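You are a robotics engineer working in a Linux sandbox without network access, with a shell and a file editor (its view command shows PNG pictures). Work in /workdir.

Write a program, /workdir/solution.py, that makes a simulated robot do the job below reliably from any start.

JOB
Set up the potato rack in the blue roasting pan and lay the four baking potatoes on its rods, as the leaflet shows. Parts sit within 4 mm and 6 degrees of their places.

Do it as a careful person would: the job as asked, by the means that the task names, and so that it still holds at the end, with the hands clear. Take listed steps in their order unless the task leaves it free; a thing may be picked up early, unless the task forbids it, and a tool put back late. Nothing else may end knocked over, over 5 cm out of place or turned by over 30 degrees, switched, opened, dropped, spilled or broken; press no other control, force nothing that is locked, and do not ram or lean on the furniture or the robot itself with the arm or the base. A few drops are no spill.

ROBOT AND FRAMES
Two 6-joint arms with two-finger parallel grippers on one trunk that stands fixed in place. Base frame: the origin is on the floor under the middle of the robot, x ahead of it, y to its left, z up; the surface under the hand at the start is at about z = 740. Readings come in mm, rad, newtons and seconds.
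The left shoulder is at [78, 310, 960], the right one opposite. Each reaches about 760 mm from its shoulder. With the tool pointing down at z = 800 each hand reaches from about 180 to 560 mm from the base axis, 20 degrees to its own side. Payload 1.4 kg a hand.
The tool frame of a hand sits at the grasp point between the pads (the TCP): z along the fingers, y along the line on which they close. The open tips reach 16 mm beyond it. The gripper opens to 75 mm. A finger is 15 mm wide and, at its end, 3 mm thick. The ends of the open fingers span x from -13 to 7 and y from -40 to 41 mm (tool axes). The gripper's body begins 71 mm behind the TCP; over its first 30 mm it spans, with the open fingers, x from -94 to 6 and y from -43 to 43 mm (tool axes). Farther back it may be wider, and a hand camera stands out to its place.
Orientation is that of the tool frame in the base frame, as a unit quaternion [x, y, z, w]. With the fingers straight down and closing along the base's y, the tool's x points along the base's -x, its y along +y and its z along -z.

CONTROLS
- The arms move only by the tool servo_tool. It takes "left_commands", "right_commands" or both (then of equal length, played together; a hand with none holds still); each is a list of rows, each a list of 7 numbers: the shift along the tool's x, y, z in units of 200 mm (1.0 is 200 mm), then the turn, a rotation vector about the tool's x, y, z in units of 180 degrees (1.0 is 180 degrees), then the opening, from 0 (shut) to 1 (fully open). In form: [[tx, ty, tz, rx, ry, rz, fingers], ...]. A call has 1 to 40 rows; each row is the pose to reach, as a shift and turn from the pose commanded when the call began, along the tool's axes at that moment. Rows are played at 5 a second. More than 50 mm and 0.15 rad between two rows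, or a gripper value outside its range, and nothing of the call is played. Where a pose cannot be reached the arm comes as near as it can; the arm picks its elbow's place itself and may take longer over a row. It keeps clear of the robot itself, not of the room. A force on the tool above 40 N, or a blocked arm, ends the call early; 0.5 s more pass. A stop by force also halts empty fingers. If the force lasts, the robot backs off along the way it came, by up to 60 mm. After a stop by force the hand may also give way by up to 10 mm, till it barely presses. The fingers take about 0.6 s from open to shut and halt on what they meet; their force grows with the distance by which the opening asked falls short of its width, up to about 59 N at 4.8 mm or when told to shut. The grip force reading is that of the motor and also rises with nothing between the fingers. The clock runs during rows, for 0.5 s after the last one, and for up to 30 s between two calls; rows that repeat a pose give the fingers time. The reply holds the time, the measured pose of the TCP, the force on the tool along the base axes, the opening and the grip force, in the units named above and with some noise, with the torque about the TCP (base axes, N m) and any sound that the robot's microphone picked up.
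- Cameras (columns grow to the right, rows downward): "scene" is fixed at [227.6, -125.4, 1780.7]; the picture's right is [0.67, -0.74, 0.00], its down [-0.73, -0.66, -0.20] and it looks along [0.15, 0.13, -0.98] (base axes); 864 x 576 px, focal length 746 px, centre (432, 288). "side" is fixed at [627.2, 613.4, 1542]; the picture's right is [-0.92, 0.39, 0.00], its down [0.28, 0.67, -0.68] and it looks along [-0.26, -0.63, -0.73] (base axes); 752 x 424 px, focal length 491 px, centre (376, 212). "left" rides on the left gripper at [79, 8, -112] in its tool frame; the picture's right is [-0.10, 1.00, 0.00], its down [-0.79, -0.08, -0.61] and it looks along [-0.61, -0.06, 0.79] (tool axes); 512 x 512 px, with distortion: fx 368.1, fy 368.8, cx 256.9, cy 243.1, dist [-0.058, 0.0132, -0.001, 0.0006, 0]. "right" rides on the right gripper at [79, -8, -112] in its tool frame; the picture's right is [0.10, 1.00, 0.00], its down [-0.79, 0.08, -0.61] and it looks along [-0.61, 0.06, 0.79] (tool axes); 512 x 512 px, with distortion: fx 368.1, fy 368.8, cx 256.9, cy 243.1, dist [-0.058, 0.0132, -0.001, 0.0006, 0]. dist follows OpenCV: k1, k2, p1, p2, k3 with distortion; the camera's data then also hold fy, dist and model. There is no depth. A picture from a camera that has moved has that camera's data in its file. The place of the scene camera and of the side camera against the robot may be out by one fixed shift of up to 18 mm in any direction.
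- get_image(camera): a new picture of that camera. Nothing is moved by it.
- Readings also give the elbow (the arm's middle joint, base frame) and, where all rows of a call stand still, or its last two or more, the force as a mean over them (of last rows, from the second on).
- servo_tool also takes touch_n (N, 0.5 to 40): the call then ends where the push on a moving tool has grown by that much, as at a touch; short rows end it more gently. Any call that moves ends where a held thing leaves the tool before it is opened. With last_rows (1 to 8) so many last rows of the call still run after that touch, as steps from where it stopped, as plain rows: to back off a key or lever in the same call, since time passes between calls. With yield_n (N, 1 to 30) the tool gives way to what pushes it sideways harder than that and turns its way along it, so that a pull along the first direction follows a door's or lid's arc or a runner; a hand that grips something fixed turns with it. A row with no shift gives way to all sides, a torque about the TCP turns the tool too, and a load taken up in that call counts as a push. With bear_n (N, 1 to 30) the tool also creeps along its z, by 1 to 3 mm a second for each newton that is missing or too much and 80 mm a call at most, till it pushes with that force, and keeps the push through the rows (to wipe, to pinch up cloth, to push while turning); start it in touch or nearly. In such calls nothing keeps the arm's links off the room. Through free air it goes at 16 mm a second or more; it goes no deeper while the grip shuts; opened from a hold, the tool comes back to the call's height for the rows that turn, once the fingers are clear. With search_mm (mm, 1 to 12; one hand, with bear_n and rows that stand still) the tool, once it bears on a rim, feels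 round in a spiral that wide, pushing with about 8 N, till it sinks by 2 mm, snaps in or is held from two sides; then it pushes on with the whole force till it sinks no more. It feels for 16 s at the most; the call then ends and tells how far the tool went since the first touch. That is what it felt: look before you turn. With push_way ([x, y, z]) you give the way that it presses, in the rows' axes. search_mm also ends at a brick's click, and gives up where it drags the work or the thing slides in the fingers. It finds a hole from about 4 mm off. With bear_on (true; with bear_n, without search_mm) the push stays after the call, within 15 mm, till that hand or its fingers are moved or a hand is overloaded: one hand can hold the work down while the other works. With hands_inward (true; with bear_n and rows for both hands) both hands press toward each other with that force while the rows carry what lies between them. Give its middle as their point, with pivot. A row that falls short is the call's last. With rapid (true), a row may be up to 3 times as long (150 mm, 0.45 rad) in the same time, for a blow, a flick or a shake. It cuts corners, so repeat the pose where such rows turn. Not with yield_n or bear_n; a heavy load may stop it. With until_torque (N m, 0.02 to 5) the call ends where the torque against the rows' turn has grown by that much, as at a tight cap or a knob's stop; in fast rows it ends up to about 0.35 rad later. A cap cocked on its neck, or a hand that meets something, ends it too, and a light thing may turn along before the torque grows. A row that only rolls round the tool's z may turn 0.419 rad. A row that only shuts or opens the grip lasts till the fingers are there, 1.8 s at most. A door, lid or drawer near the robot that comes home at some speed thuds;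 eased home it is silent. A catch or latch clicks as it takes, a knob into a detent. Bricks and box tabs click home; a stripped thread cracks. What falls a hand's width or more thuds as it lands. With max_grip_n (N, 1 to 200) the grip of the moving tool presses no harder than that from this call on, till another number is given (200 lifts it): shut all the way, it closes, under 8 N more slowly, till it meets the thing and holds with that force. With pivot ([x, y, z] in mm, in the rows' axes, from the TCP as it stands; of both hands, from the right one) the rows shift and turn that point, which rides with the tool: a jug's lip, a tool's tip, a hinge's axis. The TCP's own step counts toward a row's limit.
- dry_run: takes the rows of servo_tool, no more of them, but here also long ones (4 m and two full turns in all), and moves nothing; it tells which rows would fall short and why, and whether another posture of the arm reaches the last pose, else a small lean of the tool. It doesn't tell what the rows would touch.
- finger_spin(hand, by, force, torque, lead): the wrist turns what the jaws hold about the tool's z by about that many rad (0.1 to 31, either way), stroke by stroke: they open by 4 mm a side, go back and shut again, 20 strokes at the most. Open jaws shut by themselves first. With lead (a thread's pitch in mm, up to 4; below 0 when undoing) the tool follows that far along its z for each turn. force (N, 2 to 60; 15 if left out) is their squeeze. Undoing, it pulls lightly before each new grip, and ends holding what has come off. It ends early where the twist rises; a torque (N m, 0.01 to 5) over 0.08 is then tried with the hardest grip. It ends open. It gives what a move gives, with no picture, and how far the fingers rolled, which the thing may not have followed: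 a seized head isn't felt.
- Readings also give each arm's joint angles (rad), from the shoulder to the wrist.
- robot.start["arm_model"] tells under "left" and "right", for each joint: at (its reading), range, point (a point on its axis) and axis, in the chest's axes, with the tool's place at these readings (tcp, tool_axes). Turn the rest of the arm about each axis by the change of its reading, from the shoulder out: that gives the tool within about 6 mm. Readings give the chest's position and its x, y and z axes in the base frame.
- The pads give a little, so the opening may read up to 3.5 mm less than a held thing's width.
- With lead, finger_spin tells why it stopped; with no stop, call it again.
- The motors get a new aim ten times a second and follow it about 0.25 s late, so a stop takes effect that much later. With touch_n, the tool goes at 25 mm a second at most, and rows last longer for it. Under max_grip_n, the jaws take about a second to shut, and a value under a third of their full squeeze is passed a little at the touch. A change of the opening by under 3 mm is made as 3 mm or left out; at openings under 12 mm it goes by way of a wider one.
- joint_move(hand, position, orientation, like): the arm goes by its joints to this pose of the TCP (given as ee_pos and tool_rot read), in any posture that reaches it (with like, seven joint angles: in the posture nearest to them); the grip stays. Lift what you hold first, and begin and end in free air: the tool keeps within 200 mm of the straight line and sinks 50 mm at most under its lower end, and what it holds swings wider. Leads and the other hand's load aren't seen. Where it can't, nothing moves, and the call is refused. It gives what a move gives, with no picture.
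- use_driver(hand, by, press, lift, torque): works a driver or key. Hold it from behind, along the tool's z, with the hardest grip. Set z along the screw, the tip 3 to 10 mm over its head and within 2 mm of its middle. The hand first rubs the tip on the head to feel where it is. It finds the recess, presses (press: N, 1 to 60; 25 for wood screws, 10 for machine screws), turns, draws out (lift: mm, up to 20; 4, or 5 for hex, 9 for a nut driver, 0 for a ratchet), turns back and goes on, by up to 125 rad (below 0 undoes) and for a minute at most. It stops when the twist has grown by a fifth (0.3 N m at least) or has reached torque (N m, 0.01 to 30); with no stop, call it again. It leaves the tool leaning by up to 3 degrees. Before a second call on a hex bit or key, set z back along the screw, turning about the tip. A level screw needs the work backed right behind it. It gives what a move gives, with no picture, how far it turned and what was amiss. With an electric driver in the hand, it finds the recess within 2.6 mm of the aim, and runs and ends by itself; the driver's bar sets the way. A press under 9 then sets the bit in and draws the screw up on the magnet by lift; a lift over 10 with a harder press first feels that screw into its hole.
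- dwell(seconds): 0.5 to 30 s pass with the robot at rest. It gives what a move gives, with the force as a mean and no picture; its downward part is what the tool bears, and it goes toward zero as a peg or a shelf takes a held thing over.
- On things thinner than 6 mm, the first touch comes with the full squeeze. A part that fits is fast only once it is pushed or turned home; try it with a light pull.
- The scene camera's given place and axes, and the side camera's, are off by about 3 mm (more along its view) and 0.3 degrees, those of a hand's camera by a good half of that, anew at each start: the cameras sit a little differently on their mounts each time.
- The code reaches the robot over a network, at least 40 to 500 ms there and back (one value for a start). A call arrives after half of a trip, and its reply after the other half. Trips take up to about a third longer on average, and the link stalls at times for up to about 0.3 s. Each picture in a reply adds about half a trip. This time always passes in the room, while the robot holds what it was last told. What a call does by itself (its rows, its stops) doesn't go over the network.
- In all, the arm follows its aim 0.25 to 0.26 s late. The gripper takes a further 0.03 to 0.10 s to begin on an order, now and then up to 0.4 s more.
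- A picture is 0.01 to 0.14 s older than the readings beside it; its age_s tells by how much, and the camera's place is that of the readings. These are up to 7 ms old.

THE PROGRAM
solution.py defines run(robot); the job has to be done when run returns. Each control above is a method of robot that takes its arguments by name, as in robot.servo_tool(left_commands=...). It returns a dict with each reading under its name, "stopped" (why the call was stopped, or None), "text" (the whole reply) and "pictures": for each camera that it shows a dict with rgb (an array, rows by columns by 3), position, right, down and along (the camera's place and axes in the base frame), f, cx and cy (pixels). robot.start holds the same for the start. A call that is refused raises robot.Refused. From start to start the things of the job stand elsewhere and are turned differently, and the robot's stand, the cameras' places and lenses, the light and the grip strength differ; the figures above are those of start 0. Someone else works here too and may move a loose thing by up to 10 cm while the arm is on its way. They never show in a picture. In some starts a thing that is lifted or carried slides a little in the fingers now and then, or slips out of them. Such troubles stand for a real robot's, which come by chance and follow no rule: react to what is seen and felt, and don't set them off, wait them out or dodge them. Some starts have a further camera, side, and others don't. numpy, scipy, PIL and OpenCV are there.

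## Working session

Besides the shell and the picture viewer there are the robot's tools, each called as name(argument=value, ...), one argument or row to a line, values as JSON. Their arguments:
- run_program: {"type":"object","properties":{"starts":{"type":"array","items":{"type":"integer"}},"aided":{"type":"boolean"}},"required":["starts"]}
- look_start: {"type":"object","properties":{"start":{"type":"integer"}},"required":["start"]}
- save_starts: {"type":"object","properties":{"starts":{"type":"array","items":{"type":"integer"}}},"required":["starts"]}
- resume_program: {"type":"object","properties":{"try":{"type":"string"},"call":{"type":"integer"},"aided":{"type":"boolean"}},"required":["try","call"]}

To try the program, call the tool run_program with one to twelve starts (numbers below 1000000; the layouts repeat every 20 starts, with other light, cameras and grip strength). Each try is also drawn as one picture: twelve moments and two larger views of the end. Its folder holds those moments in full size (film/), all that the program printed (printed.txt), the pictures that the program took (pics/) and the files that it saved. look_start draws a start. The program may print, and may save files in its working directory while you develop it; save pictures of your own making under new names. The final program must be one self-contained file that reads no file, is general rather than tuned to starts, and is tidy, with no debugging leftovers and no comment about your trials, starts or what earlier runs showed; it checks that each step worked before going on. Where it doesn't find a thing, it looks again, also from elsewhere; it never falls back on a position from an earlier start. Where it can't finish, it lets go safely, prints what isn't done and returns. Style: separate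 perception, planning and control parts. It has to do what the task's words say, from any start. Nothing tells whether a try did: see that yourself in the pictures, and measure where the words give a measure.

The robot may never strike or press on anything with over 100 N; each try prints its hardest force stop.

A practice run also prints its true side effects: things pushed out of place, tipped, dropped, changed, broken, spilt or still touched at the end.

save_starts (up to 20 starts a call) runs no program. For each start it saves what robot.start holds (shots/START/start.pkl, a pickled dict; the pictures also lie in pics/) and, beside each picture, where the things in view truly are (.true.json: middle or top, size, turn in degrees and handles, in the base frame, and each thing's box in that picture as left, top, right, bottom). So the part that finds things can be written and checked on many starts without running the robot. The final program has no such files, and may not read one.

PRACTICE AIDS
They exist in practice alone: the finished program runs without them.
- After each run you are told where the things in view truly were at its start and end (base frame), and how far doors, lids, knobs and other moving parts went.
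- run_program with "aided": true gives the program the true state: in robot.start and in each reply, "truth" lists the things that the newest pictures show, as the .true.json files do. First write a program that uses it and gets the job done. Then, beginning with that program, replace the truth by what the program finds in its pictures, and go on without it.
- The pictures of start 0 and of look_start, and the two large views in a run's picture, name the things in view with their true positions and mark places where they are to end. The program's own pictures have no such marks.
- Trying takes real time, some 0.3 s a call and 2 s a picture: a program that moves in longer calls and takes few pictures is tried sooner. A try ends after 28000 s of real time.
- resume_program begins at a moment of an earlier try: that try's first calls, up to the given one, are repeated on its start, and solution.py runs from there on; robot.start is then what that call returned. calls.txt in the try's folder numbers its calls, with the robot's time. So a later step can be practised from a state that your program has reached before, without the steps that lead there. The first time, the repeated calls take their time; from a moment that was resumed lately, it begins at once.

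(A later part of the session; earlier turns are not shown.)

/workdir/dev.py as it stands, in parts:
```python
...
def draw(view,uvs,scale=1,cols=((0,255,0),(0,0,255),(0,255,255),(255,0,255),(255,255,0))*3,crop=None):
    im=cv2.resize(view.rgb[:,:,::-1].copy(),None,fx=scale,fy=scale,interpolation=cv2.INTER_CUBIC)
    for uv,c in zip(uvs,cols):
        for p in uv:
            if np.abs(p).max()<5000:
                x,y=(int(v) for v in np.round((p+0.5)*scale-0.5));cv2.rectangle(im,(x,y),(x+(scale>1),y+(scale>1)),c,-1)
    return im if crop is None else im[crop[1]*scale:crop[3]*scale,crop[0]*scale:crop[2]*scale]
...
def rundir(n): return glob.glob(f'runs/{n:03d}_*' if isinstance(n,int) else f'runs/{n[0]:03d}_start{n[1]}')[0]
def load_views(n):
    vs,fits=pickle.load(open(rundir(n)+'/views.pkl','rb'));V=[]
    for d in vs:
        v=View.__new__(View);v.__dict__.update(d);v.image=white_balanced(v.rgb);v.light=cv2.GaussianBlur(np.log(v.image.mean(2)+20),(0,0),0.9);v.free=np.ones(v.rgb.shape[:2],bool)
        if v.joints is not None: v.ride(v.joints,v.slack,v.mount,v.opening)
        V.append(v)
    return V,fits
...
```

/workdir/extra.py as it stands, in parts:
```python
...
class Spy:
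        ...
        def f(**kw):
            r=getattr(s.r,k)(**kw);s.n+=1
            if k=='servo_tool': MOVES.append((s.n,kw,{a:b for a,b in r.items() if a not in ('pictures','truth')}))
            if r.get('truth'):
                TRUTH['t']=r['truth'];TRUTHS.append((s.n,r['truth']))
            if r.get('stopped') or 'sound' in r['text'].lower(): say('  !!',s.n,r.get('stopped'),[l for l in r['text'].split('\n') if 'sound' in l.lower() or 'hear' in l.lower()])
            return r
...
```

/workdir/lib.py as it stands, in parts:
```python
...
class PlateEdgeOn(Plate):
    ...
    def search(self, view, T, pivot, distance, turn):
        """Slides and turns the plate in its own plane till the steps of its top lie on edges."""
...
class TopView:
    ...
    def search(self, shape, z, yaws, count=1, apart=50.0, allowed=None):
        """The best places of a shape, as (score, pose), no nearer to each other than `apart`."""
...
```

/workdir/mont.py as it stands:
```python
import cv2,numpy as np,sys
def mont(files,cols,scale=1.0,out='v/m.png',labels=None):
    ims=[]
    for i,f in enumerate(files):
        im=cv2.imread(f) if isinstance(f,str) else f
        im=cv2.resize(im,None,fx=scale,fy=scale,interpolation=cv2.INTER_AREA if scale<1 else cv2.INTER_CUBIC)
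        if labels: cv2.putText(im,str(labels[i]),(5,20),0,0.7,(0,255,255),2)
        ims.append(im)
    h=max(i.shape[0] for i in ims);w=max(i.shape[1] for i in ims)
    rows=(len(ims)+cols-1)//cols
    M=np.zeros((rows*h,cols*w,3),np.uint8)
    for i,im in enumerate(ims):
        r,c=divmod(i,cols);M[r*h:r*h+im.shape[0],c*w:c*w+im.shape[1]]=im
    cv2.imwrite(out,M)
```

run_program(
  starts=[10,5,9,2,24,36],
  aided=true,
)

```text
start 10: the program ran to its end; ended at 522 s after 328 calls; force stops 0; side effects: roast potato2 is still touched; picture: runs/021_start10/film.png
truly, at the start (base frame, mm): roasting pan middle [585.0, -100.0, 754.0], turned -90.0 degrees; notched plate middle [394.0, -168.0, 772.0], turned -102.0 degrees; notched plate middle [441.0, -179.0, 772.0], turned -102.0 degrees; rack rod middle [510.0, -318.0, 762.0], turned 10.0 degrees; rack rod middle [515.0, -351.0, 762.0], turned 10.0 degrees; rack rod middle [521.0, -383.0, 762.0], turned 10.0 degrees; rack rod middle [527.0, -416.0, 762.0], turned 10.0 degrees; baking potato middle [484.0, 90.0, 760.0], turned -6.0 degrees; baking potato middle [486.0, 188.0, 760.0], turned 175.0 degrees; baking potato middle [611.0, 100.0, 760.0], turned -178.0 degrees; baking potato middle [610.0, 178.0, 760.0], turned 7.0 degrees; spacer sleeve middle [430.0, -580.0, 761.0], turned -90.0 degrees; spacer sleeve middle [430.0, -650.0, 761.0], turned -90.0 degrees; ricing disc middle [530.0, -550.0, 761.0], turned -90.0 degrees; press plunger middle [530.0, -650.0, 797.0], turned -90.0 degrees; disc rest middle [530.0, -550.0, 750.0], turned -90.0 degrees
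truly, at the end (base frame, mm): roasting pan middle [585.0, -100.0, 754.0], turned -90.0 degrees; notched plate middle [584.0, 10.0, 770.0], turned 0.0 degrees; notched plate middle [585.0, -210.0, 770.0], turned 180.0 degrees; rack rod middle [563.0, -100.0, 788.0], turned 90.0 degrees; rack rod middle [529.0, -99.0, 788.0], turned 90.0 degrees; rack rod middle [640.0, -100.0, 788.0], turned 90.0 degrees; rack rod middle [605.0, -99.0, 788.0], turned 90.0 degrees; baking potato middle [624.0, -51.0, 808.0], turned 87.0 degrees; baking potato middle [623.0, -153.0, 808.0], turned 91.0 degrees; baking potato middle [549.0, -91.0, 917.0], turned 92.0 degrees; baking potato middle [610.0, 178.0, 760.0], turned 7.0 degrees; plate holder middle [416.0, -172.0, 749.0], turned -102.0 degrees; rack leaflet middle [784.0, -81.0, 873.0], turned -90.0 degrees; spacer sleeve middle [430.0, -580.0, 761.0], turned -90.0 degrees; spacer sleeve middle [430.0, -650.0, 761.0], turned -90.0 degrees; rod rest middle [518.0, -368.0, 751.0], turned -80.0 degrees
TROUBLE the rack isn't where it was

start 5: the program ran to its end; ended at 91 s after 54 calls; force stops 0; side effects: roast plate0 is still touched; picture: runs/021_start5/film.png
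truly, at the start (base frame, mm): roasting pan middle [585.0, -50.0, 754.0], turned -90.0 degrees; notched plate middle [370.0, -16.0, 772.0], turned -89.0 degrees; notched plate middle [418.0, -16.0, 772.0], turned -89.0 degrees; rack rod middle [490.0, -261.0, 762.0], turned -2.0 degrees; rack rod middle [489.0, -294.0, 762.0], turned -2.0 degrees; rack rod middle [487.0, -327.0, 762.0], turned -2.0 degrees; rack rod middle [486.0, -360.0, 762.0], turned -2.0 degrees; baking potato middle [484.0, 140.0, 760.0], turned -6.0 degrees; baking potato middle [486.0, 238.0, 760.0], turned 175.0 degrees; baking potato middle [611.0, 150.0, 760.0], turned -178.0 degrees; baking potato middle [610.0, 228.0, 760.0], turned 7.0 degrees; spacer sleeve middle [430.0, -530.0, 761.0], turned -90.0 degrees; spacer sleeve middle [430.0, -600.0, 761.0], turned -90.0 degrees; ricing disc middle [530.0, -500.0, 761.0], turned -90.0 degrees; disc rest middle [530.0, -500.0, 750.0], turned -90.0 degrees; rod rest middle [488.0, -311.0, 751.0], turned -92.0 degrees
truly, at the end (base frame, mm): roasting pan middle [585.0, -50.0, 754.0], turned -90.0 degrees; notched plate middle [370.0, -16.0, 821.0], turned -89.0 degrees; notched plate middle [584.0, -160.0, 770.0], turned 180.0 degrees; rack rod middle [490.0, -261.0, 762.0], turned -2.0 degrees; rack rod middle [489.0, -294.0, 762.0], turned -2.0 degrees; rack rod middle [487.0, -327.0, 762.0], turned -2.0 degrees; rack rod middle [486.0, -360.0, 762.0], turned -2.0 degrees; baking potato middle [484.0, 140.0, 760.0], turned -6.0 degrees; baking potato middle [486.0, 238.0, 760.0], turned 175.0 degrees; baking potato middle [611.0, 150.0, 760.0], turned -178.0 degrees; baking potato middle [610.0, 228.0, 760.0], turned 7.0 degrees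; plate holder middle [394.0, -16.0, 749.0], turned -89.0 degrees; spacer sleeve middle [430.0, -530.0, 761.0], turned -90.0 degrees; spacer sleeve middle [430.0, -600.0, 761.0], turned -90.0 degrees; rod rest middle [488.0, -311.0, 751.0], turned -92.0 degrees; ricing disc middle [530.0, -500.0, 761.0], turned -90.0 degrees
TROUBLE the plate isn't where the fingers took it

start 9: the program ran to its end; ended at 461 s after 265 calls; force stops 0; side effects: roast potato0 is still touched; picture: runs/021_start9/film.png
truly, at the start (base frame, mm): roasting pan middle [585.0, 50.0, 754.0], turned -90.0 degrees; notched plate middle [395.0, -10.0, 772.0], turned -102.0 degrees; notched plate middle [442.0, -20.0, 772.0], turned -102.0 degrees; rack rod middle [497.0, -172.0, 762.0], turned 11.0 degrees; rack rod middle [503.0, -204.0, 762.0], turned 11.0 degrees; rack rod middle [510.0, -237.0, 762.0], turned 11.0 degrees; rack rod middle [516.0, -269.0, 762.0], turned 11.0 degrees; baking potato middle [484.0, 240.0, 760.0], turned -6.0 degrees; baking potato middle [486.0, 338.0, 760.0], turned 175.0 degrees; baking potato middle [611.0, 250.0, 760.0], turned -178.0 degrees; baking potato middle [610.0, 328.0, 760.0], turned 7.0 degrees; spacer sleeve middle [430.0, -430.0, 761.0], turned -90.0 degrees; spacer sleeve middle [430.0, -500.0, 761.0], turned -90.0 degrees; ricing disc middle [530.0, -400.0, 761.0], turned -90.0 degrees; press plunger middle [530.0, -500.0, 797.0], turned -90.0 degrees; disc rest middle [530.0, -400.0, 750.0], turned -90.0 degrees
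truly, at the end (base frame, mm): roasting pan middle [585.0, 50.0, 754.0], turned -90.0 degrees; notched plate middle [584.0, 160.0, 770.0], turned 0.0 degrees; notched plate middle [585.0, -60.0, 770.0], turned 180.0 degrees; rack rod middle [563.0, 49.0, 788.0], turned 90.0 degrees; rack rod middle [529.0, 49.0, 788.0], turned 90.0 degrees; rack rod middle [640.0, 50.0, 788.0], turned 90.0 degrees; rack rod middle [605.0, 50.0, 788.0], turned 90.0 degrees; baking potato middle [546.0, 64.0, 943.0], turned -88.0 degrees; baking potato middle [625.0, -3.0, 808.0], turned 92.0 degrees; baking potato middle [623.0, 103.0, 808.0], turned 90.0 degrees; baking potato middle [610.0, 328.0, 760.0], turned 7.0 degrees; spacer sleeve middle [430.0, -430.0, 761.0], turned -90.0 degrees; plate holder middle [418.0, -15.0, 749.0], turned -102.0 degrees; spacer sleeve middle [430.0, -500.0, 761.0], turned -90.0 degrees; rack leaflet middle [786.0, 50.0, 873.0], turned -90.0 degrees; ricing disc middle [530.0, -400.0, 761.0], turned -90.0 degrees
TROUBLE the rack isn't where it was

start 2: the program ran to its end; ended at 324 s after 223 calls; force stops 0; side effects: none; picture: runs/021_start2/film.png
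truly, at the start (base frame, mm): roasting pan middle [567.0, -14.0, 754.0], turned -91.0 degrees; notched plate middle [373.0, 32.0, 772.0], turned -93.0 degrees; notched plate middle [421.0, 30.0, 772.0], turned -93.0 degrees; rack rod middle [518.0, -225.0, 762.0], turned 4.0 degrees; rack rod middle [521.0, -258.0, 762.0], turned 4.0 degrees; rack rod middle [523.0, -291.0, 762.0], turned 4.0 degrees; rack rod middle [525.0, -324.0, 762.0], turned 4.0 degrees; baking potato middle [484.0, 190.0, 760.0], turned -6.0 degrees; baking potato middle [486.0, 288.0, 760.0], turned 175.0 degrees; baking potato middle [611.0, 200.0, 760.0], turned -178.0 degrees; baking potato middle [610.0, 278.0, 760.0], turned 7.0 degrees; spacer sleeve middle [430.0, -480.0, 761.0], turned -90.0 degrees; spacer sleeve middle [430.0, -550.0, 761.0], turned -90.0 degrees; plate holder middle [397.0, 31.0, 749.0], turned -93.0 degrees; ricing disc middle [530.0, -450.0, 761.0], turned -90.0 degrees; disc rest middle [530.0, -450.0, 750.0], turned -90.0 degrees
truly, at the end (base frame, mm): roasting pan middle [567.0, -14.0, 754.0], turned -91.0 degrees; notched plate middle [569.0, 96.0, 770.0], turned -1.0 degrees; notched plate middle [565.0, -124.0, 770.0], turned 179.0 degrees; rack rod middle [546.0, -14.0, 788.0], turned 89.0 degrees; rack rod middle [512.0, -13.0, 788.0], turned 89.0 degrees; rack rod middle [623.0, -16.0, 788.0], turned 89.0 degrees; rack rod middle [588.0, -15.0, 788.0], turned 89.0 degrees; baking potato middle [484.0, 190.0, 760.0], turned -6.0 degrees; baking potato middle [607.0, -66.0, 807.0], turned 86.0 degrees; baking potato middle [611.0, 200.0, 760.0], turned -178.0 degrees; baking potato middle [610.0, 278.0, 760.0], turned 7.0 degrees; rack leaflet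 middle [783.0, 41.0, 873.0], turned -91.0 degrees; rod rest middle [521.0, -276.0, 751.0], turned -85.0 degrees; plate holder middle [397.0, 31.0, 749.0], turned -94.0 degrees; hopper tube middle [635.0, -455.0, 770.0], turned -90.0 degrees; ricing disc middle [530.0, -450.0, 761.0], turned -90.0 degrees
TROUBLE the potato isn't where it was

start 24: the program ran to its end; ended at 367 s after 227 calls; force stops 0; side effects: none; picture: runs/021_start24/film.png
truly, at the start (base frame, mm): roasting pan middle [564.0, -57.0, 754.0], turned -93.0 degrees; notched plate middle [390.0, -11.0, 772.0], turned -92.0 degrees; notched plate middle [438.0, -13.0, 772.0], turned -92.0 degrees; rack rod middle [539.0, -283.0, 762.0], turned -12.0 degrees; rack rod middle [532.0, -315.0, 762.0], turned -12.0 degrees; rack rod middle [525.0, -347.0, 762.0], turned -12.0 degrees; rack rod middle [518.0, -380.0, 762.0], turned -12.0 degrees; baking potato middle [484.0, 140.0, 760.0], turned -6.0 degrees; baking potato middle [486.0, 238.0, 760.0], turned 175.0 degrees; baking potato middle [611.0, 150.0, 760.0], turned -178.0 degrees; baking potato middle [610.0, 228.0, 760.0], turned 7.0 degrees; spacer sleeve middle [430.0, -530.0, 761.0], turned -90.0 degrees; spacer sleeve middle [430.0, -600.0, 761.0], turned -90.0 degrees; ricing disc middle [530.0, -500.0, 761.0], turned -90.0 degrees; press plunger middle [530.0, -600.0, 797.0], turned -90.0 degrees; disc rest middle [530.0, -500.0, 750.0], turned -90.0 degrees
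truly, at the end (base frame, mm): roasting pan middle [564.0, -57.0, 754.0], turned -93.0 degrees; notched plate middle [569.0, 53.0, 770.0], turned -3.0 degrees; notched plate middle [560.0, -167.0, 770.0], turned 177.0 degrees; rack rod middle [544.0, -56.0, 788.0], turned 87.0 degrees; rack rod middle [509.0, -55.0, 788.0], turned 87.0 degrees; rack rod middle [620.0, -58.0, 788.0], turned 87.0 degrees; rack rod middle [586.0, -57.0, 788.0], turned 87.0 degrees; baking potato middle [605.0, -7.0, 809.0], turned 88.0 degrees; baking potato middle [486.0, 238.0, 760.0], turned 175.0 degrees; baking potato middle [531.0, -6.0, 807.0], turned 86.0 degrees; baking potato middle [610.0, 228.0, 760.0], turned 7.0 degrees; plate holder middle [412.0, -11.0, 749.0], turned -92.0 degrees; rack leaflet middle [781.0, -81.0, 873.0], turned -90.0 degrees; rod rest middle [528.0, -332.0, 751.0], turned -102.0 degrees
TROUBLE the potato isn't where it was

start 36: the program ran to its end; ended at 353 s after 238 calls; force stops 0; side effects: roast potato0 is still touched; picture: runs/021_start36/film.png
truly, at the start (base frame, mm): roasting pan middle [518.0, -1.0, 754.0], turned -89.0 degrees; notched plate middle [333.0, -48.0, 772.0], turned -91.0 degrees; notched plate middle [381.0, -49.0, 772.0], turned -91.0 degrees; rack rod middle [485.0, -233.0, 762.0], turned 1.0 degrees; rack rod middle [485.0, -266.0, 762.0], turned 1.0 degrees; rack rod middle [486.0, -299.0, 762.0], turned 1.0 degrees; rack rod middle [487.0, -332.0, 762.0], turned 1.0 degrees; baking potato middle [434.0, 190.0, 760.0], turned -6.0 degrees; baking potato middle [436.0, 288.0, 760.0], turned 175.0 degrees; baking potato middle [561.0, 200.0, 760.0], turned -178.0 degrees; baking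 potato middle [560.0, 278.0, 760.0], turned 7.0 degrees; plate holder middle [357.0, -48.0, 749.0], turned -91.0 degrees; rod rest middle [486.0, -283.0, 751.0], turned -89.0 degrees; spacer sleeve middle [380.0, -480.0, 761.0], turned -90.0 degrees; ricing disc middle [480.0, -450.0, 761.0], turned -90.0 degrees; disc rest middle [480.0, -450.0, 750.0], turned -90.0 degrees
truly, at the end (base frame, mm): roasting pan middle [518.0, -1.0, 754.0], turned -89.0 degrees; notched plate middle [515.0, 109.0, 770.0], turned 1.0 degrees; notched plate middle [520.0, -111.0, 770.0], turned -179.0 degrees; rack rod middle [496.0, -2.0, 788.0], turned 91.0 degrees; rack rod middle [462.0, -2.0, 788.0], turned 91.0 degrees; rack rod middle [573.0, 0.0, 788.0], turned 91.0 degrees; rack rod middle [538.0, 0.0, 788.0], turned 91.0 degrees; baking potato middle [483.0, 7.0, 939.0], turned -87.0 degrees; baking potato middle [555.0, 52.0, 808.0], turned 92.0 degrees; baking potato middle [558.0, -53.0, 808.0], turned 92.0 degrees; baking potato middle [560.0, 278.0, 760.0], turned 7.0 degrees; spacer sleeve middle [380.0, -480.0, 761.0], turned -90.0 degrees; plate holder middle [357.0, -48.0, 749.0], turned -91.0 degrees; spacer sleeve middle [380.0, -550.0, 761.0], turned -90.0 degrees; rack leaflet middle [726.0, -28.0, 873.0], turned -88.0 degrees; ricing disc middle [480.0, -450.0, 761.0], turned -90.0 degrees
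TROUBLE the rack isn't where it was
```

```bash
cd /workdir; cat > last.py <<'E'
from dev import *
import sys
run=int(sys.argv[1]);ims=[];lab=[]
for s in map(int,sys.argv[2:]):
    V,F=load_views((run,s));i=len(V)-1
    U=[f[1] for f in F if f[0]==i];M=[f[2] for f in F if f[0]==i]
    ims.append(draw(V[i],[np.vstack(U[-2:]),np.vstack(M[-2:])] if U else [],1,crop=(0,0,512,400)));lab.append(s)
    print('==',s);print('\n'.join(l[:150] for l in open(rundir((run,s))+'/log.txt').read().split('\n')[-6:]))
mont(ims,3,1.3,'v/a.png',lab)
E
python3 last.py 21 10 5 9 2 24 36; for s in 10 9 2 24 36; do echo == $s; grep -E "^(MOVE|settled|laid)" runs/021_start$s/log.txt | cut -c1-170; done
```

```text
== 10
potato in hand 93 [-0.15  0.34  0.45  0.38  0.52 -0.06]
   fit [94] Skin 96 0.68 [ 1.29 -0.27  0.95 -0.92  0.97  0.27]
   fit [94] Skin 51 0.73 [-0. -0. -0.  0.  0. -0.]
potato in hand 94 [ 1.29 -0.27  0.95 -0.92  0.97  0.27]
   fit [94] Placed 54 0.48 [-1.81 -1.48  0.57 -0.03  0.07 -0.14]
TROUBLE the rack isn't where it was
== 5
   fit [14] Wooden 55 1.0 [-0.49 -5.27 -1.33 -0.17  0.07 -0.3 ]
   fit [14] Wooden 55 1.0 [-0.49 -5.26 -1.33 -0.17  0.07 -0.3 ]
   fit [14] Wooden 55 1.0 [-0.49 -5.26 -1.33 -0.17  0.07 -0.3 ]
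   fit [14] Wooden 55 1.0 [-0.49 -5.25 -1.33 -0.17  0.07 -0.3 ]
   fit [15] PlateEdgeOn 91 0.41 [-0.36 -1.6   0.06  0.31  0.15 -1.  ]
TROUBLE the plate isn't where the fingers took it
== 9
potato in hand 81 [-0.49  0.48  0.08 -0.4   0.06  0.06]
   fit [82] Skin 110 0.58 [-0.21  0.07  0.15  0.24 -0.04 -0.  ]
   fit [82] Skin 64 0.64 [ 0. -0. -0.  0.  0.  0.]
potato in hand 82 [-0.21  0.07  0.15  0.24 -0.04 -0.  ]
   fit [82] Placed 32 0.48 [ 0.11 -0.92  0.31  0.02  0.03  0.06]
TROUBLE the rack isn't where it was
== 2
   fit [67] Skin 28 0.29 [ 0. -0. -0.  0. -0.  0.]
   fit [67] Skin 95 0.5 [-0.41  1.21  0.68  0.35 -0.12  0.59]
   fit [67] Skin 24 0.24 [ 0. -0. -0.  0. -0.  0.]
   fit [67] Skin 97 0.51 [-0.58  1.22  0.66  0.26 -0.16  0.64]
   fit [67] Skin 26 0.27 [ 0. -0. -0.  0. -0.  0.]
TROUBLE the potato isn't where it was
== 24
   fit [67] Skin 0 0.0 [ 0. -0.  0. -0. -0. -0.]
   fit [67] Skin 55 0.56 [1.9  0.65 1.08 1.22 0.13 0.38]
   fit [67] Skin 0 0.0 [ 0.  0.  0. -0.  0.  0.]
   fit [67] Skin 54 0.55 [1.95 0.66 1.1  1.3  0.14 0.38]
   fit [67] Skin 0 0.0 [ 0. -0.  0.  0. -0. -0.]
TROUBLE the potato isn't where it was
== 36
potato in hand 72 [-1.38 -1.45  0.44 -0.04  0.7   0.42]
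   fit [73] Skin 119 0.67 [ 0.04  0.09  0.02 -0.28  0.01  0.19]
   fit [73] Skin 81 0.9 [ 0.01 -0.    0.01 -0.    0.    0.  ]
potato in hand 73 [ 0.04  0.09  0.02 -0.28  0.01  0.19]
   fit [73] Placed 46 0.42 [-0.18  0.07 -1.41  0.11  0.03  0.02]
TROUBLE the rack isn't where it was
== 10
MOVE right 0 (38, 52) lean (44, -21, 0.23) roll 0
settled 63 [0.47 0.35 0.78 2.06 2.32 1.01] rack [-0.35  0.47  0.78] ('TRUE', [-1.0, 2.0, 0.0], 2, 3)
laid 64 (38, 52) [1.21 3.67 0.41] [ 0.55  3.03 -0.38] ('TRUE', [-1.0, 2.0, 0.0], 2, 3)
MOVE right 0 (38, 52) lean (44, -21, 0.23) roll 0
settled 72 [-1.07 -1.2  -0.45 -3.06 -4.25 -3.44] rack [ 1.2  -4.1  -0.45] ('TRUE', [1.0, -3.0, 0.0], -3, 5)
laid 73 (38, 52) [-4.63 -2.15 -3.98] [ 2.18 -2.15 -0.98] ('TRUE', [1.0, -3.0, 0.0], -3, 5)
MOVE left 2 (-38, 52) lean (38, 12, 0.02) roll 0
settled 80 [-0.51 -0.37 -0.03  0.57  1.18  0.44] rack [ 0.37 -0.51 -0.03] ('TRUE', [0.0, 0.0, 0.0], 2, 2)
laid 81 (-38, 52) [0.43 0.04 0.63] [ 0.74  0.99 -1.03] ('TRUE', [0.0, 0.0, 0.0], 2, 2)
MOVE right 2 (38, -52) lean (32, -18, 0.28) roll 0
settled 89 [ 1.28 -0.02 -0.46  2.74  3.83 -1.03] rack [ 0.02  1.28 -0.46] ('TRUE', [0.0, -1.0, 0.0], 1, 4)
laid 90 (38, 52) [-5.46 -2.81 -4.48] [ 1.75 -2.54 -1.54] ('TRUE', [1.0, -3.0, 0.0], -3, 6)
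laid 90 (38, -52) [ 0.95  4.42 -0.82] [-0.04 -0.58 -1.89] ('TRUE', [0.0, -1.0, 0.0], 1, 4)
MOVE left 3 (-38, -52) lean (50, 21, 0.12) roll 0
== 9
MOVE left 2 (38, -52) lean (38, 21, 0.13) roll 0
settled 58 [-0.81 -2.18 -1.25 -2.06  0.5   0.35] rack [ 2.18 -0.81 -1.25] ('TRUE', [1.0, -1.0, 0.0], 2, 3)
laid 59 (38, -52) [-1.71 -0.7   1.05] [ 1.8  -1.48 -0.62] ('TRUE', [1.0, -1.0, 0.0], 2, 3)
MOVE left 3 (38, 52) lean (32, 18, 0.0) roll 0
settled 67 [ 0.2  -0.7  -0.55  1.25  5.69 -0.75] rack [ 0.7   0.2  -0.55] ('TRUE', [0.0, 1.0, 0.0], 0, 3)
laid 68 (38, -52) [-1.91 -1.03  1.51] [ 0.94 -1.24 -0.28] ('TRUE', [2.0, -1.0, 0.0], 2, 3)
laid 68 (38, 52) [0.24 3.78 0.29] [ 0.53  1.02 -0.5 ] ('TRUE', [0.0, 1.0, 0.0], 0, 3)
MOVE left 0 (-38, -52) lean (44, 0, 0.02) roll 0
settled 77 [2.73 0.6  0.25 1.19 4.2  0.79] rack [ 0.6  -2.73  0.25] ('TRUE', [-1.0, -4.0, 1.0], 2, 3)
laid 78 (-38, -52) [1.38 6.22 1.67] [-1.07 -4.79 -0.17] ('TRUE', [-1.0, -4.0, 1.0], 2, 3)
MOVE left 0 (-38, -52) lean (32, 9, 0.0) roll 0
== 2
MOVE left 2 (38, -52) lean (44, 21, 0.36) roll 0
settled 56 [-1.54 -1.37 -0.81 -1.15  0.82  1.05] rack [ 1.37 -1.54 -0.81] ('TRUE', [1.0, -2.3, 0.0], 3, 2)
laid 57 (38, -52) [-0.77 -0.78  2.8 ] [ 2.27 -2.33 -1.51] ('TRUE', [1.0, -2.3, 0.0], 3, 2)
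MOVE right 2 (38, -52) lean (32, -15, 0.0) roll 0
settled 64 [ 0.74 -2.49 -0.91 -9.3  -2.03 -4.11] rack [ 2.49  0.74 -0.91] ('TRUE', [2.9, 0.7, -1.0], -3, 10)
laid 65 (38, -52) [-8.67 -2.33 -2.91] [ 3.6   0.07 -2.33] ('TRUE', [2.9, 0.7, -1.0], -3, 10)
MOVE right 2 (38, -52) lean (50, -3, 0.44) roll 0
== 24
MOVE right 0 (38, 52) lean (44, -12, 0.16) roll 0
settled 56 [-0.48  0.8  -0.56  2.47  2.83  1.53] rack [-0.8  -0.48 -0.56] ('TRUE', [0.3, 0.1, 1.0], 1, 4)
laid 57 (38, 52) [ 2.68  3.82 -0.12] [ 0.82  0.03 -0.14] ('TRUE', [0.3, 0.1, 1.0], 1, 4)
MOVE left 1 (-38, 52) lean (32, 9, 0.0) roll 0
settled 65 [ -2.6   -2.02  -1.52 -11.19  -0.49  -2.95] rack [ 2.02 -2.6  -1.52] ('TRUE', [2.4, -2.8, -1.0], -1, 12)
laid 66 (-38, 52) [-12.51  -1.78  -3.46] [ 2.36 -1.94 -1.8 ] ('TRUE', [2.4, -2.8, -1.0], -1, 12)
MOVE right 1 (38, -52) lean (44, -3, 0.34) roll 0
== 36
MOVE left 1 (38, -52) lean (38, 15, 0.0) roll 0
settled 60 [-0.57 -1.43 -1.12 -0.5   0.84  0.6 ] rack [ 1.43 -0.57 -1.12] ('TRUE', [1.1, -0.7, 0.0], 1, 2)
laid 61 (38, -52) [-0.37 -1.2   1.52] [ 1.35 -1.74 -1.66] ('TRUE', [1.1, -0.7, 0.0], 1, 2)
MOVE left 3 (38, 52) lean (32, 6, 0.0) roll 0
settled 68 [-0.65 -0.87 -0.37  0.97  1.69 -0.18] rack [ 0.87 -0.65 -0.37] ('TRUE', [-0.1, 0.3, 0.0], 1, 1)
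laid 69 (38, -52) [-0.56 -1.09  1.21] [ 0.3  -1.35 -1.8 ] ('TRUE', [1.1, -0.7, 0.0], 1, 2)
laid 69 (38, 52) [-0.39 -0.24 -0.06] [ 1.06 -0.28 -0.94] ('TRUE', [-0.1, 0.3, 0.0], 1, 1)
MOVE left 2 (-38, -52) lean (38, 0, 0.0) roll 0
```

View /workdir/v/a.png

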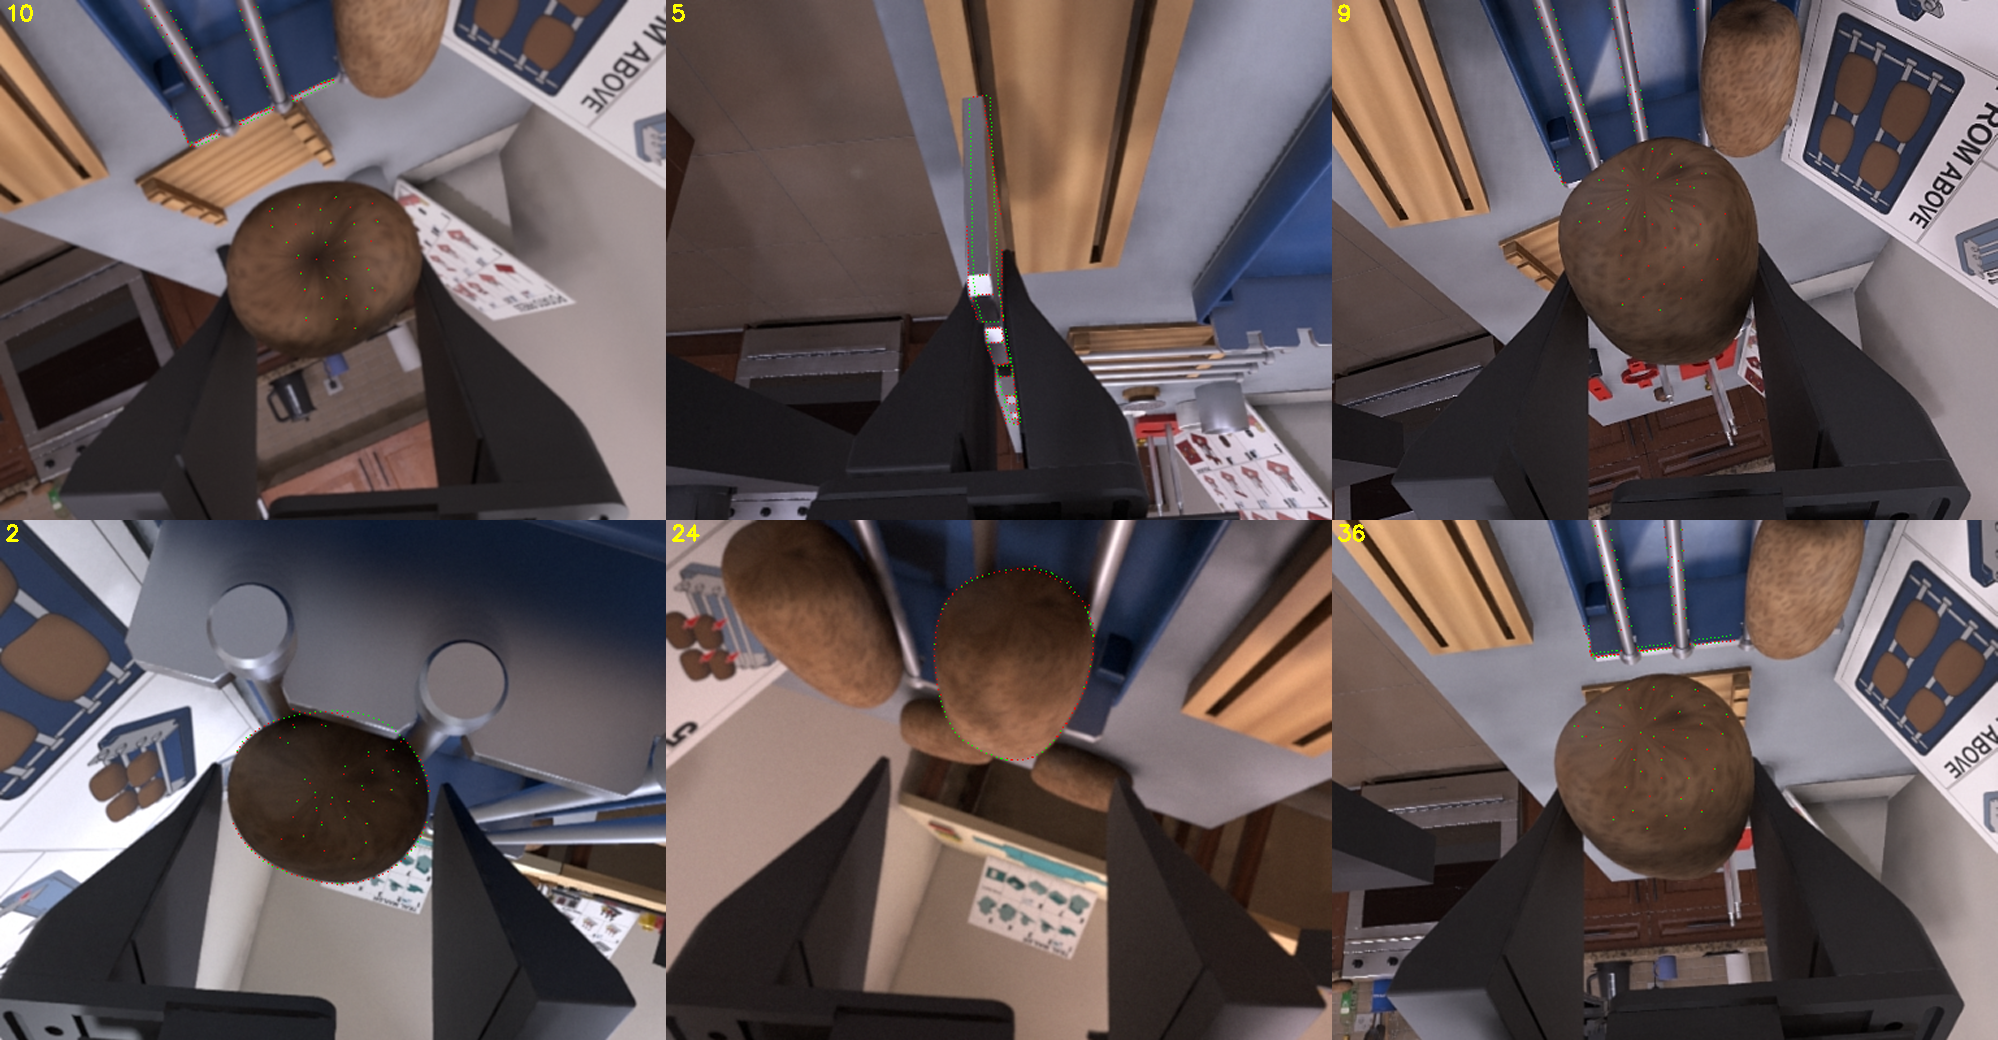

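```bash
cd /workdir; cat > lays.py <<'E'
import glob,sys,re
for d in sorted(x for r in sys.argv[1:] for x in glob.glob('runs/%03d_*'%int(r))):
    L=open(d+'/log.txt').read().split('\n');mv=None
    for l in L:
        if l.startswith('MOVE'): mv=l[5:].replace(' lean','').replace('roll ','r');sunk=al=None;sank=''
        if mv and l.startswith('aligned'): al=l
        if mv and l.startswith('  sank'): sank+=' %.1f>%.1f'%tuple(map(float,l.split()[1:3]))
        if mv and l.startswith('sunk'): sunk=l[5:]
        if mv and l.startswith('settled'):
            f=lambda s:' '.join('%5.1f'%float(x) for x in re.search(r'\[(.*?)\]',s).group(1).split())
            print(d[5:].replace('_start',' ').ljust(7),mv.ljust(40),'|',f(sunk),'|',f(l),'|',l[l.index("('TRUE")+9:-1] if 'TRUE' in l else '',sank)
E
python3 lays.py 19 20 21
```

```text
019 0   right 2 (38, 52) (38, -12, np.float64(0.08)) r0 |   1.5  -1.3   3.9  -1.0   0.8  -0.8 |   0.0  -1.4   0.1  -7.4  -4.6  -5.7 | [2.1, -1.3, -1.0], -5, 9  6.9>2.1 4.8>0.1 4.6>0.7
019 0   right 2 (38, 52) (32, -15, np.float64(0.08)) r0 |   0.3  -0.5   2.7  -0.3  -0.6   0.1 |   0.1  -1.2   1.2  -0.7  -0.7  -0.1 | [3.1, -1.3, 1.0], 1, 1  8.7>5.5 3.3>0.5 2.7>0.1
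019 0   left 0 (-38, 52) (32, 0, 0.0) r9         |   1.1   2.5   2.9   1.0  -0.6  -0.1 |   3.1   1.8   1.2  12.9   5.1  -1.6 | [3.2, -3.6, 0.0], 0, 13  6.7>2.5 4.3>0.5 3.8>0.7
019 0   right 0 (38, -52) (25, -9, np.float64(0.03)) r0 |   0.5   0.4   1.6   0.7  -0.6   0.7 |   1.6   0.5   1.8   0.9   4.1   0.6 | [1.0, -2.3, 1.0], 2, 3  5.3>2.9 2.4>-0.0 2.4>0.8
019 0   left 1 (-38, -52) (32, 15, np.float64(0.0)) r0 |  -1.0  -0.9   1.7   0.3   0.5   0.1 |  -1.2  -1.1   1.5  -0.1   0.7   0.1 | [2.9, 0.4, 1.0], 1, 2  5.9>4.2
019 0   left 3 (-38, 52) (25, 6, 0.0) r0         |  -1.7  -1.3   1.8   0.4  -1.7  -0.5 |  -0.9  -1.8   1.1  -2.7  -0.0  -2.2 | [3.1, -0.6, 0.0], -1, 4  4.0>1.9 2.2>0.2 2.0>0.2
019 10  right 0 (-38, 52) (32, -9, 0.0) r0       |   1.1  -1.0   0.3   0.2   0.2   0.3 |   0.1  -2.0  -1.0  -8.0  -3.3  -3.7 | [2.0, -1.0, -1.0], -3, 10  6.2>5.9
019 8   left 3 (38, -52) (38, 21, np.float64(0.01)) r0 |  -0.2   0.0   1.8  -0.7   0.2  -0.2 |   0.3  -0.2   1.7  -1.0   0.6  -0.2 | [1.0, 1.0, 1.0], 2, 2  8.8>7.0
019 8   left 2 (38, 52) (32, 15, 0.0) r0         |  -0.7  -1.6   2.0  -0.6   0.6  -0.2 |   0.2  -1.8   0.9  -1.5   0.3  -2.0 | [1.0, 1.0, 0.0], -1, 3  7.5>5.5
019 8   left 1 (-38, -52) (38, -3, np.float64(0.35)) r0 |  -0.8   0.3   0.2   0.6  -0.1  -0.6 |  -0.8  -0.3   1.1   0.5  -0.2  -0.7 | [-1.0, 3.0, 1.0], 1, 1  6.1>5.9
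019 8   left 0 (-38, 52) (32, -3, 0.0) r6        |   1.2   3.6   1.8   1.3  -1.4   0.6 |   4.1   2.2   2.0   7.4   4.5  -1.9 | [2.0, -4.0, 1.0], 1, 8  6.5>3.7 2.9>0.4 2.5>0.5
019 8   left 0 (-38, 52) (25, 0, 0.0) r0         |  -0.1   2.1   1.8   0.3   0.3   0.2 |   0.8   0.5   2.0   2.1   4.1   0.3 | [0.0, -1.0, 0.0], 2, 3  9.6>7.3 2.4>0.2 2.1>0.3
019 9   left 2 (38, -52) (32, 24, np.float64(0.08)) r0 |  -2.3  -6.3   2.4  -1.2   0.8   0.4 |  -3.5  -6.8  -0.2  -5.9   1.3   2.4 | [6.0, -3.0, 1.0], 4, 6  9.6>4.4 5.2>1.4 3.8>1.3 2.5>0.1
019 9   left 2 (38, -52) (32, 24, np.float64(0.08)) r0 |  -3.3  -6.0  11.7   0.2   1.5  -0.8 |  -3.5 -27.7   1.9  41.5  -0.9   8.8 | [27.0, -4.0, 1.0], 7, 43  12.7>0.7 12.0>0.2 11.8>0.1
020 16  left 1 (38, -52) (38, 15, 0.0) r0        |  -0.7  -0.5   3.5   0.1   0.1   0.6 |  -0.8  -1.4  -1.7  -0.1   1.1   0.8 | [0.1, 0.3, 0.0], 2, 2  5.4>1.9 3.5>0.0
020 2   left 2 (38, -52) (44, 21, 0.35) r0       |  -0.6  -1.0   1.6  -0.1   1.3   0.6 |   0.1  -0.1   0.6   1.4   5.5  -0.5 | [-0.1, -1.3, 1.0], 1, 3  10.1>8.5
020 4   right 1 (38, 52) (44, -12, 0.16) r0      |  -1.1   0.7   1.0   0.3   0.6  -0.1 |  -1.5   1.0   1.6   2.2   2.7  -0.1 | [-0.6, -1.0, 1.0], 0, 4  7.1>6.0
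020 5   right 0 (38, 52) (50, -15, 0.24) r0      |  -0.3   0.4  -1.1   0.5   0.2  -0.0 |  -0.3   0.6  -0.6   2.4   2.7   0.1 | [0.0, -4.0, 0.0], 0, 3  8.3>9.4
020 9   left 2 (38, -52) (38, 21, 0.11) r0       |  -0.6  -1.1   1.2  -0.0   0.3  -0.1 |  -1.8  -1.0  -1.1  -0.3   0.8   0.1 | [0.0, -1.0, 0.0], 1, 2  8.0>6.8
021 10  right 0 (38, 52) (44, -21, 0.23) r0      |   0.5  -0.0   0.7   0.2  -0.2   0.4 |   0.5   0.3   0.8   2.1   2.3   1.0 | [-1.0, 2.0, 0.0], 2, 3  9.4>8.7
021 10  right 0 (38, 52) (44, -21, 0.23) r0      |  -0.1  -0.8   2.3  -0.2  -0.2  -0.9 |  -1.1  -1.2  -0.5  -3.1  -4.2  -3.4 | [1.0, -3.0, 0.0], -3, 5  8.8>6.4 2.4>0.2
021 10  left 2 (-38, 52) (38, 12, 0.02) r0       |  -0.3  -0.9   1.8  -0.3   0.1   0.2 |  -0.5  -0.4  -0.0   0.6   1.2   0.4 | [0.0, 0.0, 0.0], 2, 2  10.0>8.3
021 10  right 2 (38, -52) (32, -18, 0.28) r0     |  -0.1   0.1   1.1   0.3  -0.6  -0.6 |   1.3  -0.0  -0.5   2.7   3.8  -1.0 | [0.0, -1.0, 0.0], 1, 4  7.7>6.7
021 2   left 2 (38, -52) (44, 21, 0.36) r0       |  -1.1  -2.4   2.5  -1.1   0.8   1.2 |  -1.5  -1.4  -0.8  -1.1   0.8   1.1 | [1.0, -2.3, 0.0], 3, 2  7.0>4.1 2.9>0.5
021 2   right 2 (38, -52) (32, -15, 0.0) r0      |   0.7  -1.5   1.4  -0.4  -0.9  -1.3 |   0.7  -2.5  -0.9  -9.3  -2.0  -4.1 | [2.9, 0.7, -1.0], -3, 10  8.5>4.8 3.7>2.3
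021 24  right 0 (38, 52) (44, -12, 0.16) r0      |  -0.9  -0.1   0.4   0.6  -0.9   0.5 |  -0.5   0.8  -0.6   2.5   2.8   1.5 | [0.3, 0.1, 1.0], 1, 4  5.6>5.2
021 24  left 1 (-38, 52) (32, 9, 0.0) r0         |  -0.6  -1.5   1.2  -0.0   0.3  -0.9 |  -2.6  -2.0  -1.5 -11.2  -0.5  -3.0 | [2.4, -2.8, -1.0], -1, 12  7.1>4.4 2.7>1.6
021 36  left 1 (38, -52) (38, 15, 0.0) r0        |  -0.3  -0.6   0.9   0.1  -0.1   0.2 |  -0.6  -1.4  -1.1  -0.5   0.8   0.6 | [1.1, -0.7, 0.0], 1, 2  4.1>3.2
021 36  left 3 (38, 52) (32, 6, 0.0) r0          |  -0.6  -0.5   0.6  -0.1   0.5  -0.3 |  -0.7  -0.9  -0.4   1.0   1.7  -0.2 | [-0.1, 0.3, 0.0], 1, 1  6.8>3.4 3.4>2.8
021 9   left 2 (38, -52) (38, 21, 0.13) r0       |   0.3  -1.1   3.4  -0.7  -0.3  -0.6 |  -0.8  -2.2  -1.2  -2.1   0.5   0.3 | [1.0, -1.0, 0.0], 2, 3  7.9>4.0 3.9>0.5
021 9   left 3 (38, 52) (32, 18, 0.0) r0         |  -0.7  -0.4   1.1  -0.6   0.2   0.0 |   0.2  -0.7  -0.6   1.2   5.7  -0.8 | [0.0, 1.0, 0.0], 0, 3  8.8>7.7
021 9   left 0 (-38, -52) (44, 0, 0.02) r0       |   0.7   0.9   1.3  -0.7  -0.6   0.4 |   2.7   0.6   0.2   1.2   4.2   0.8 | [-1.0, -4.0, 1.0], 2, 3  5.9>4.6
```

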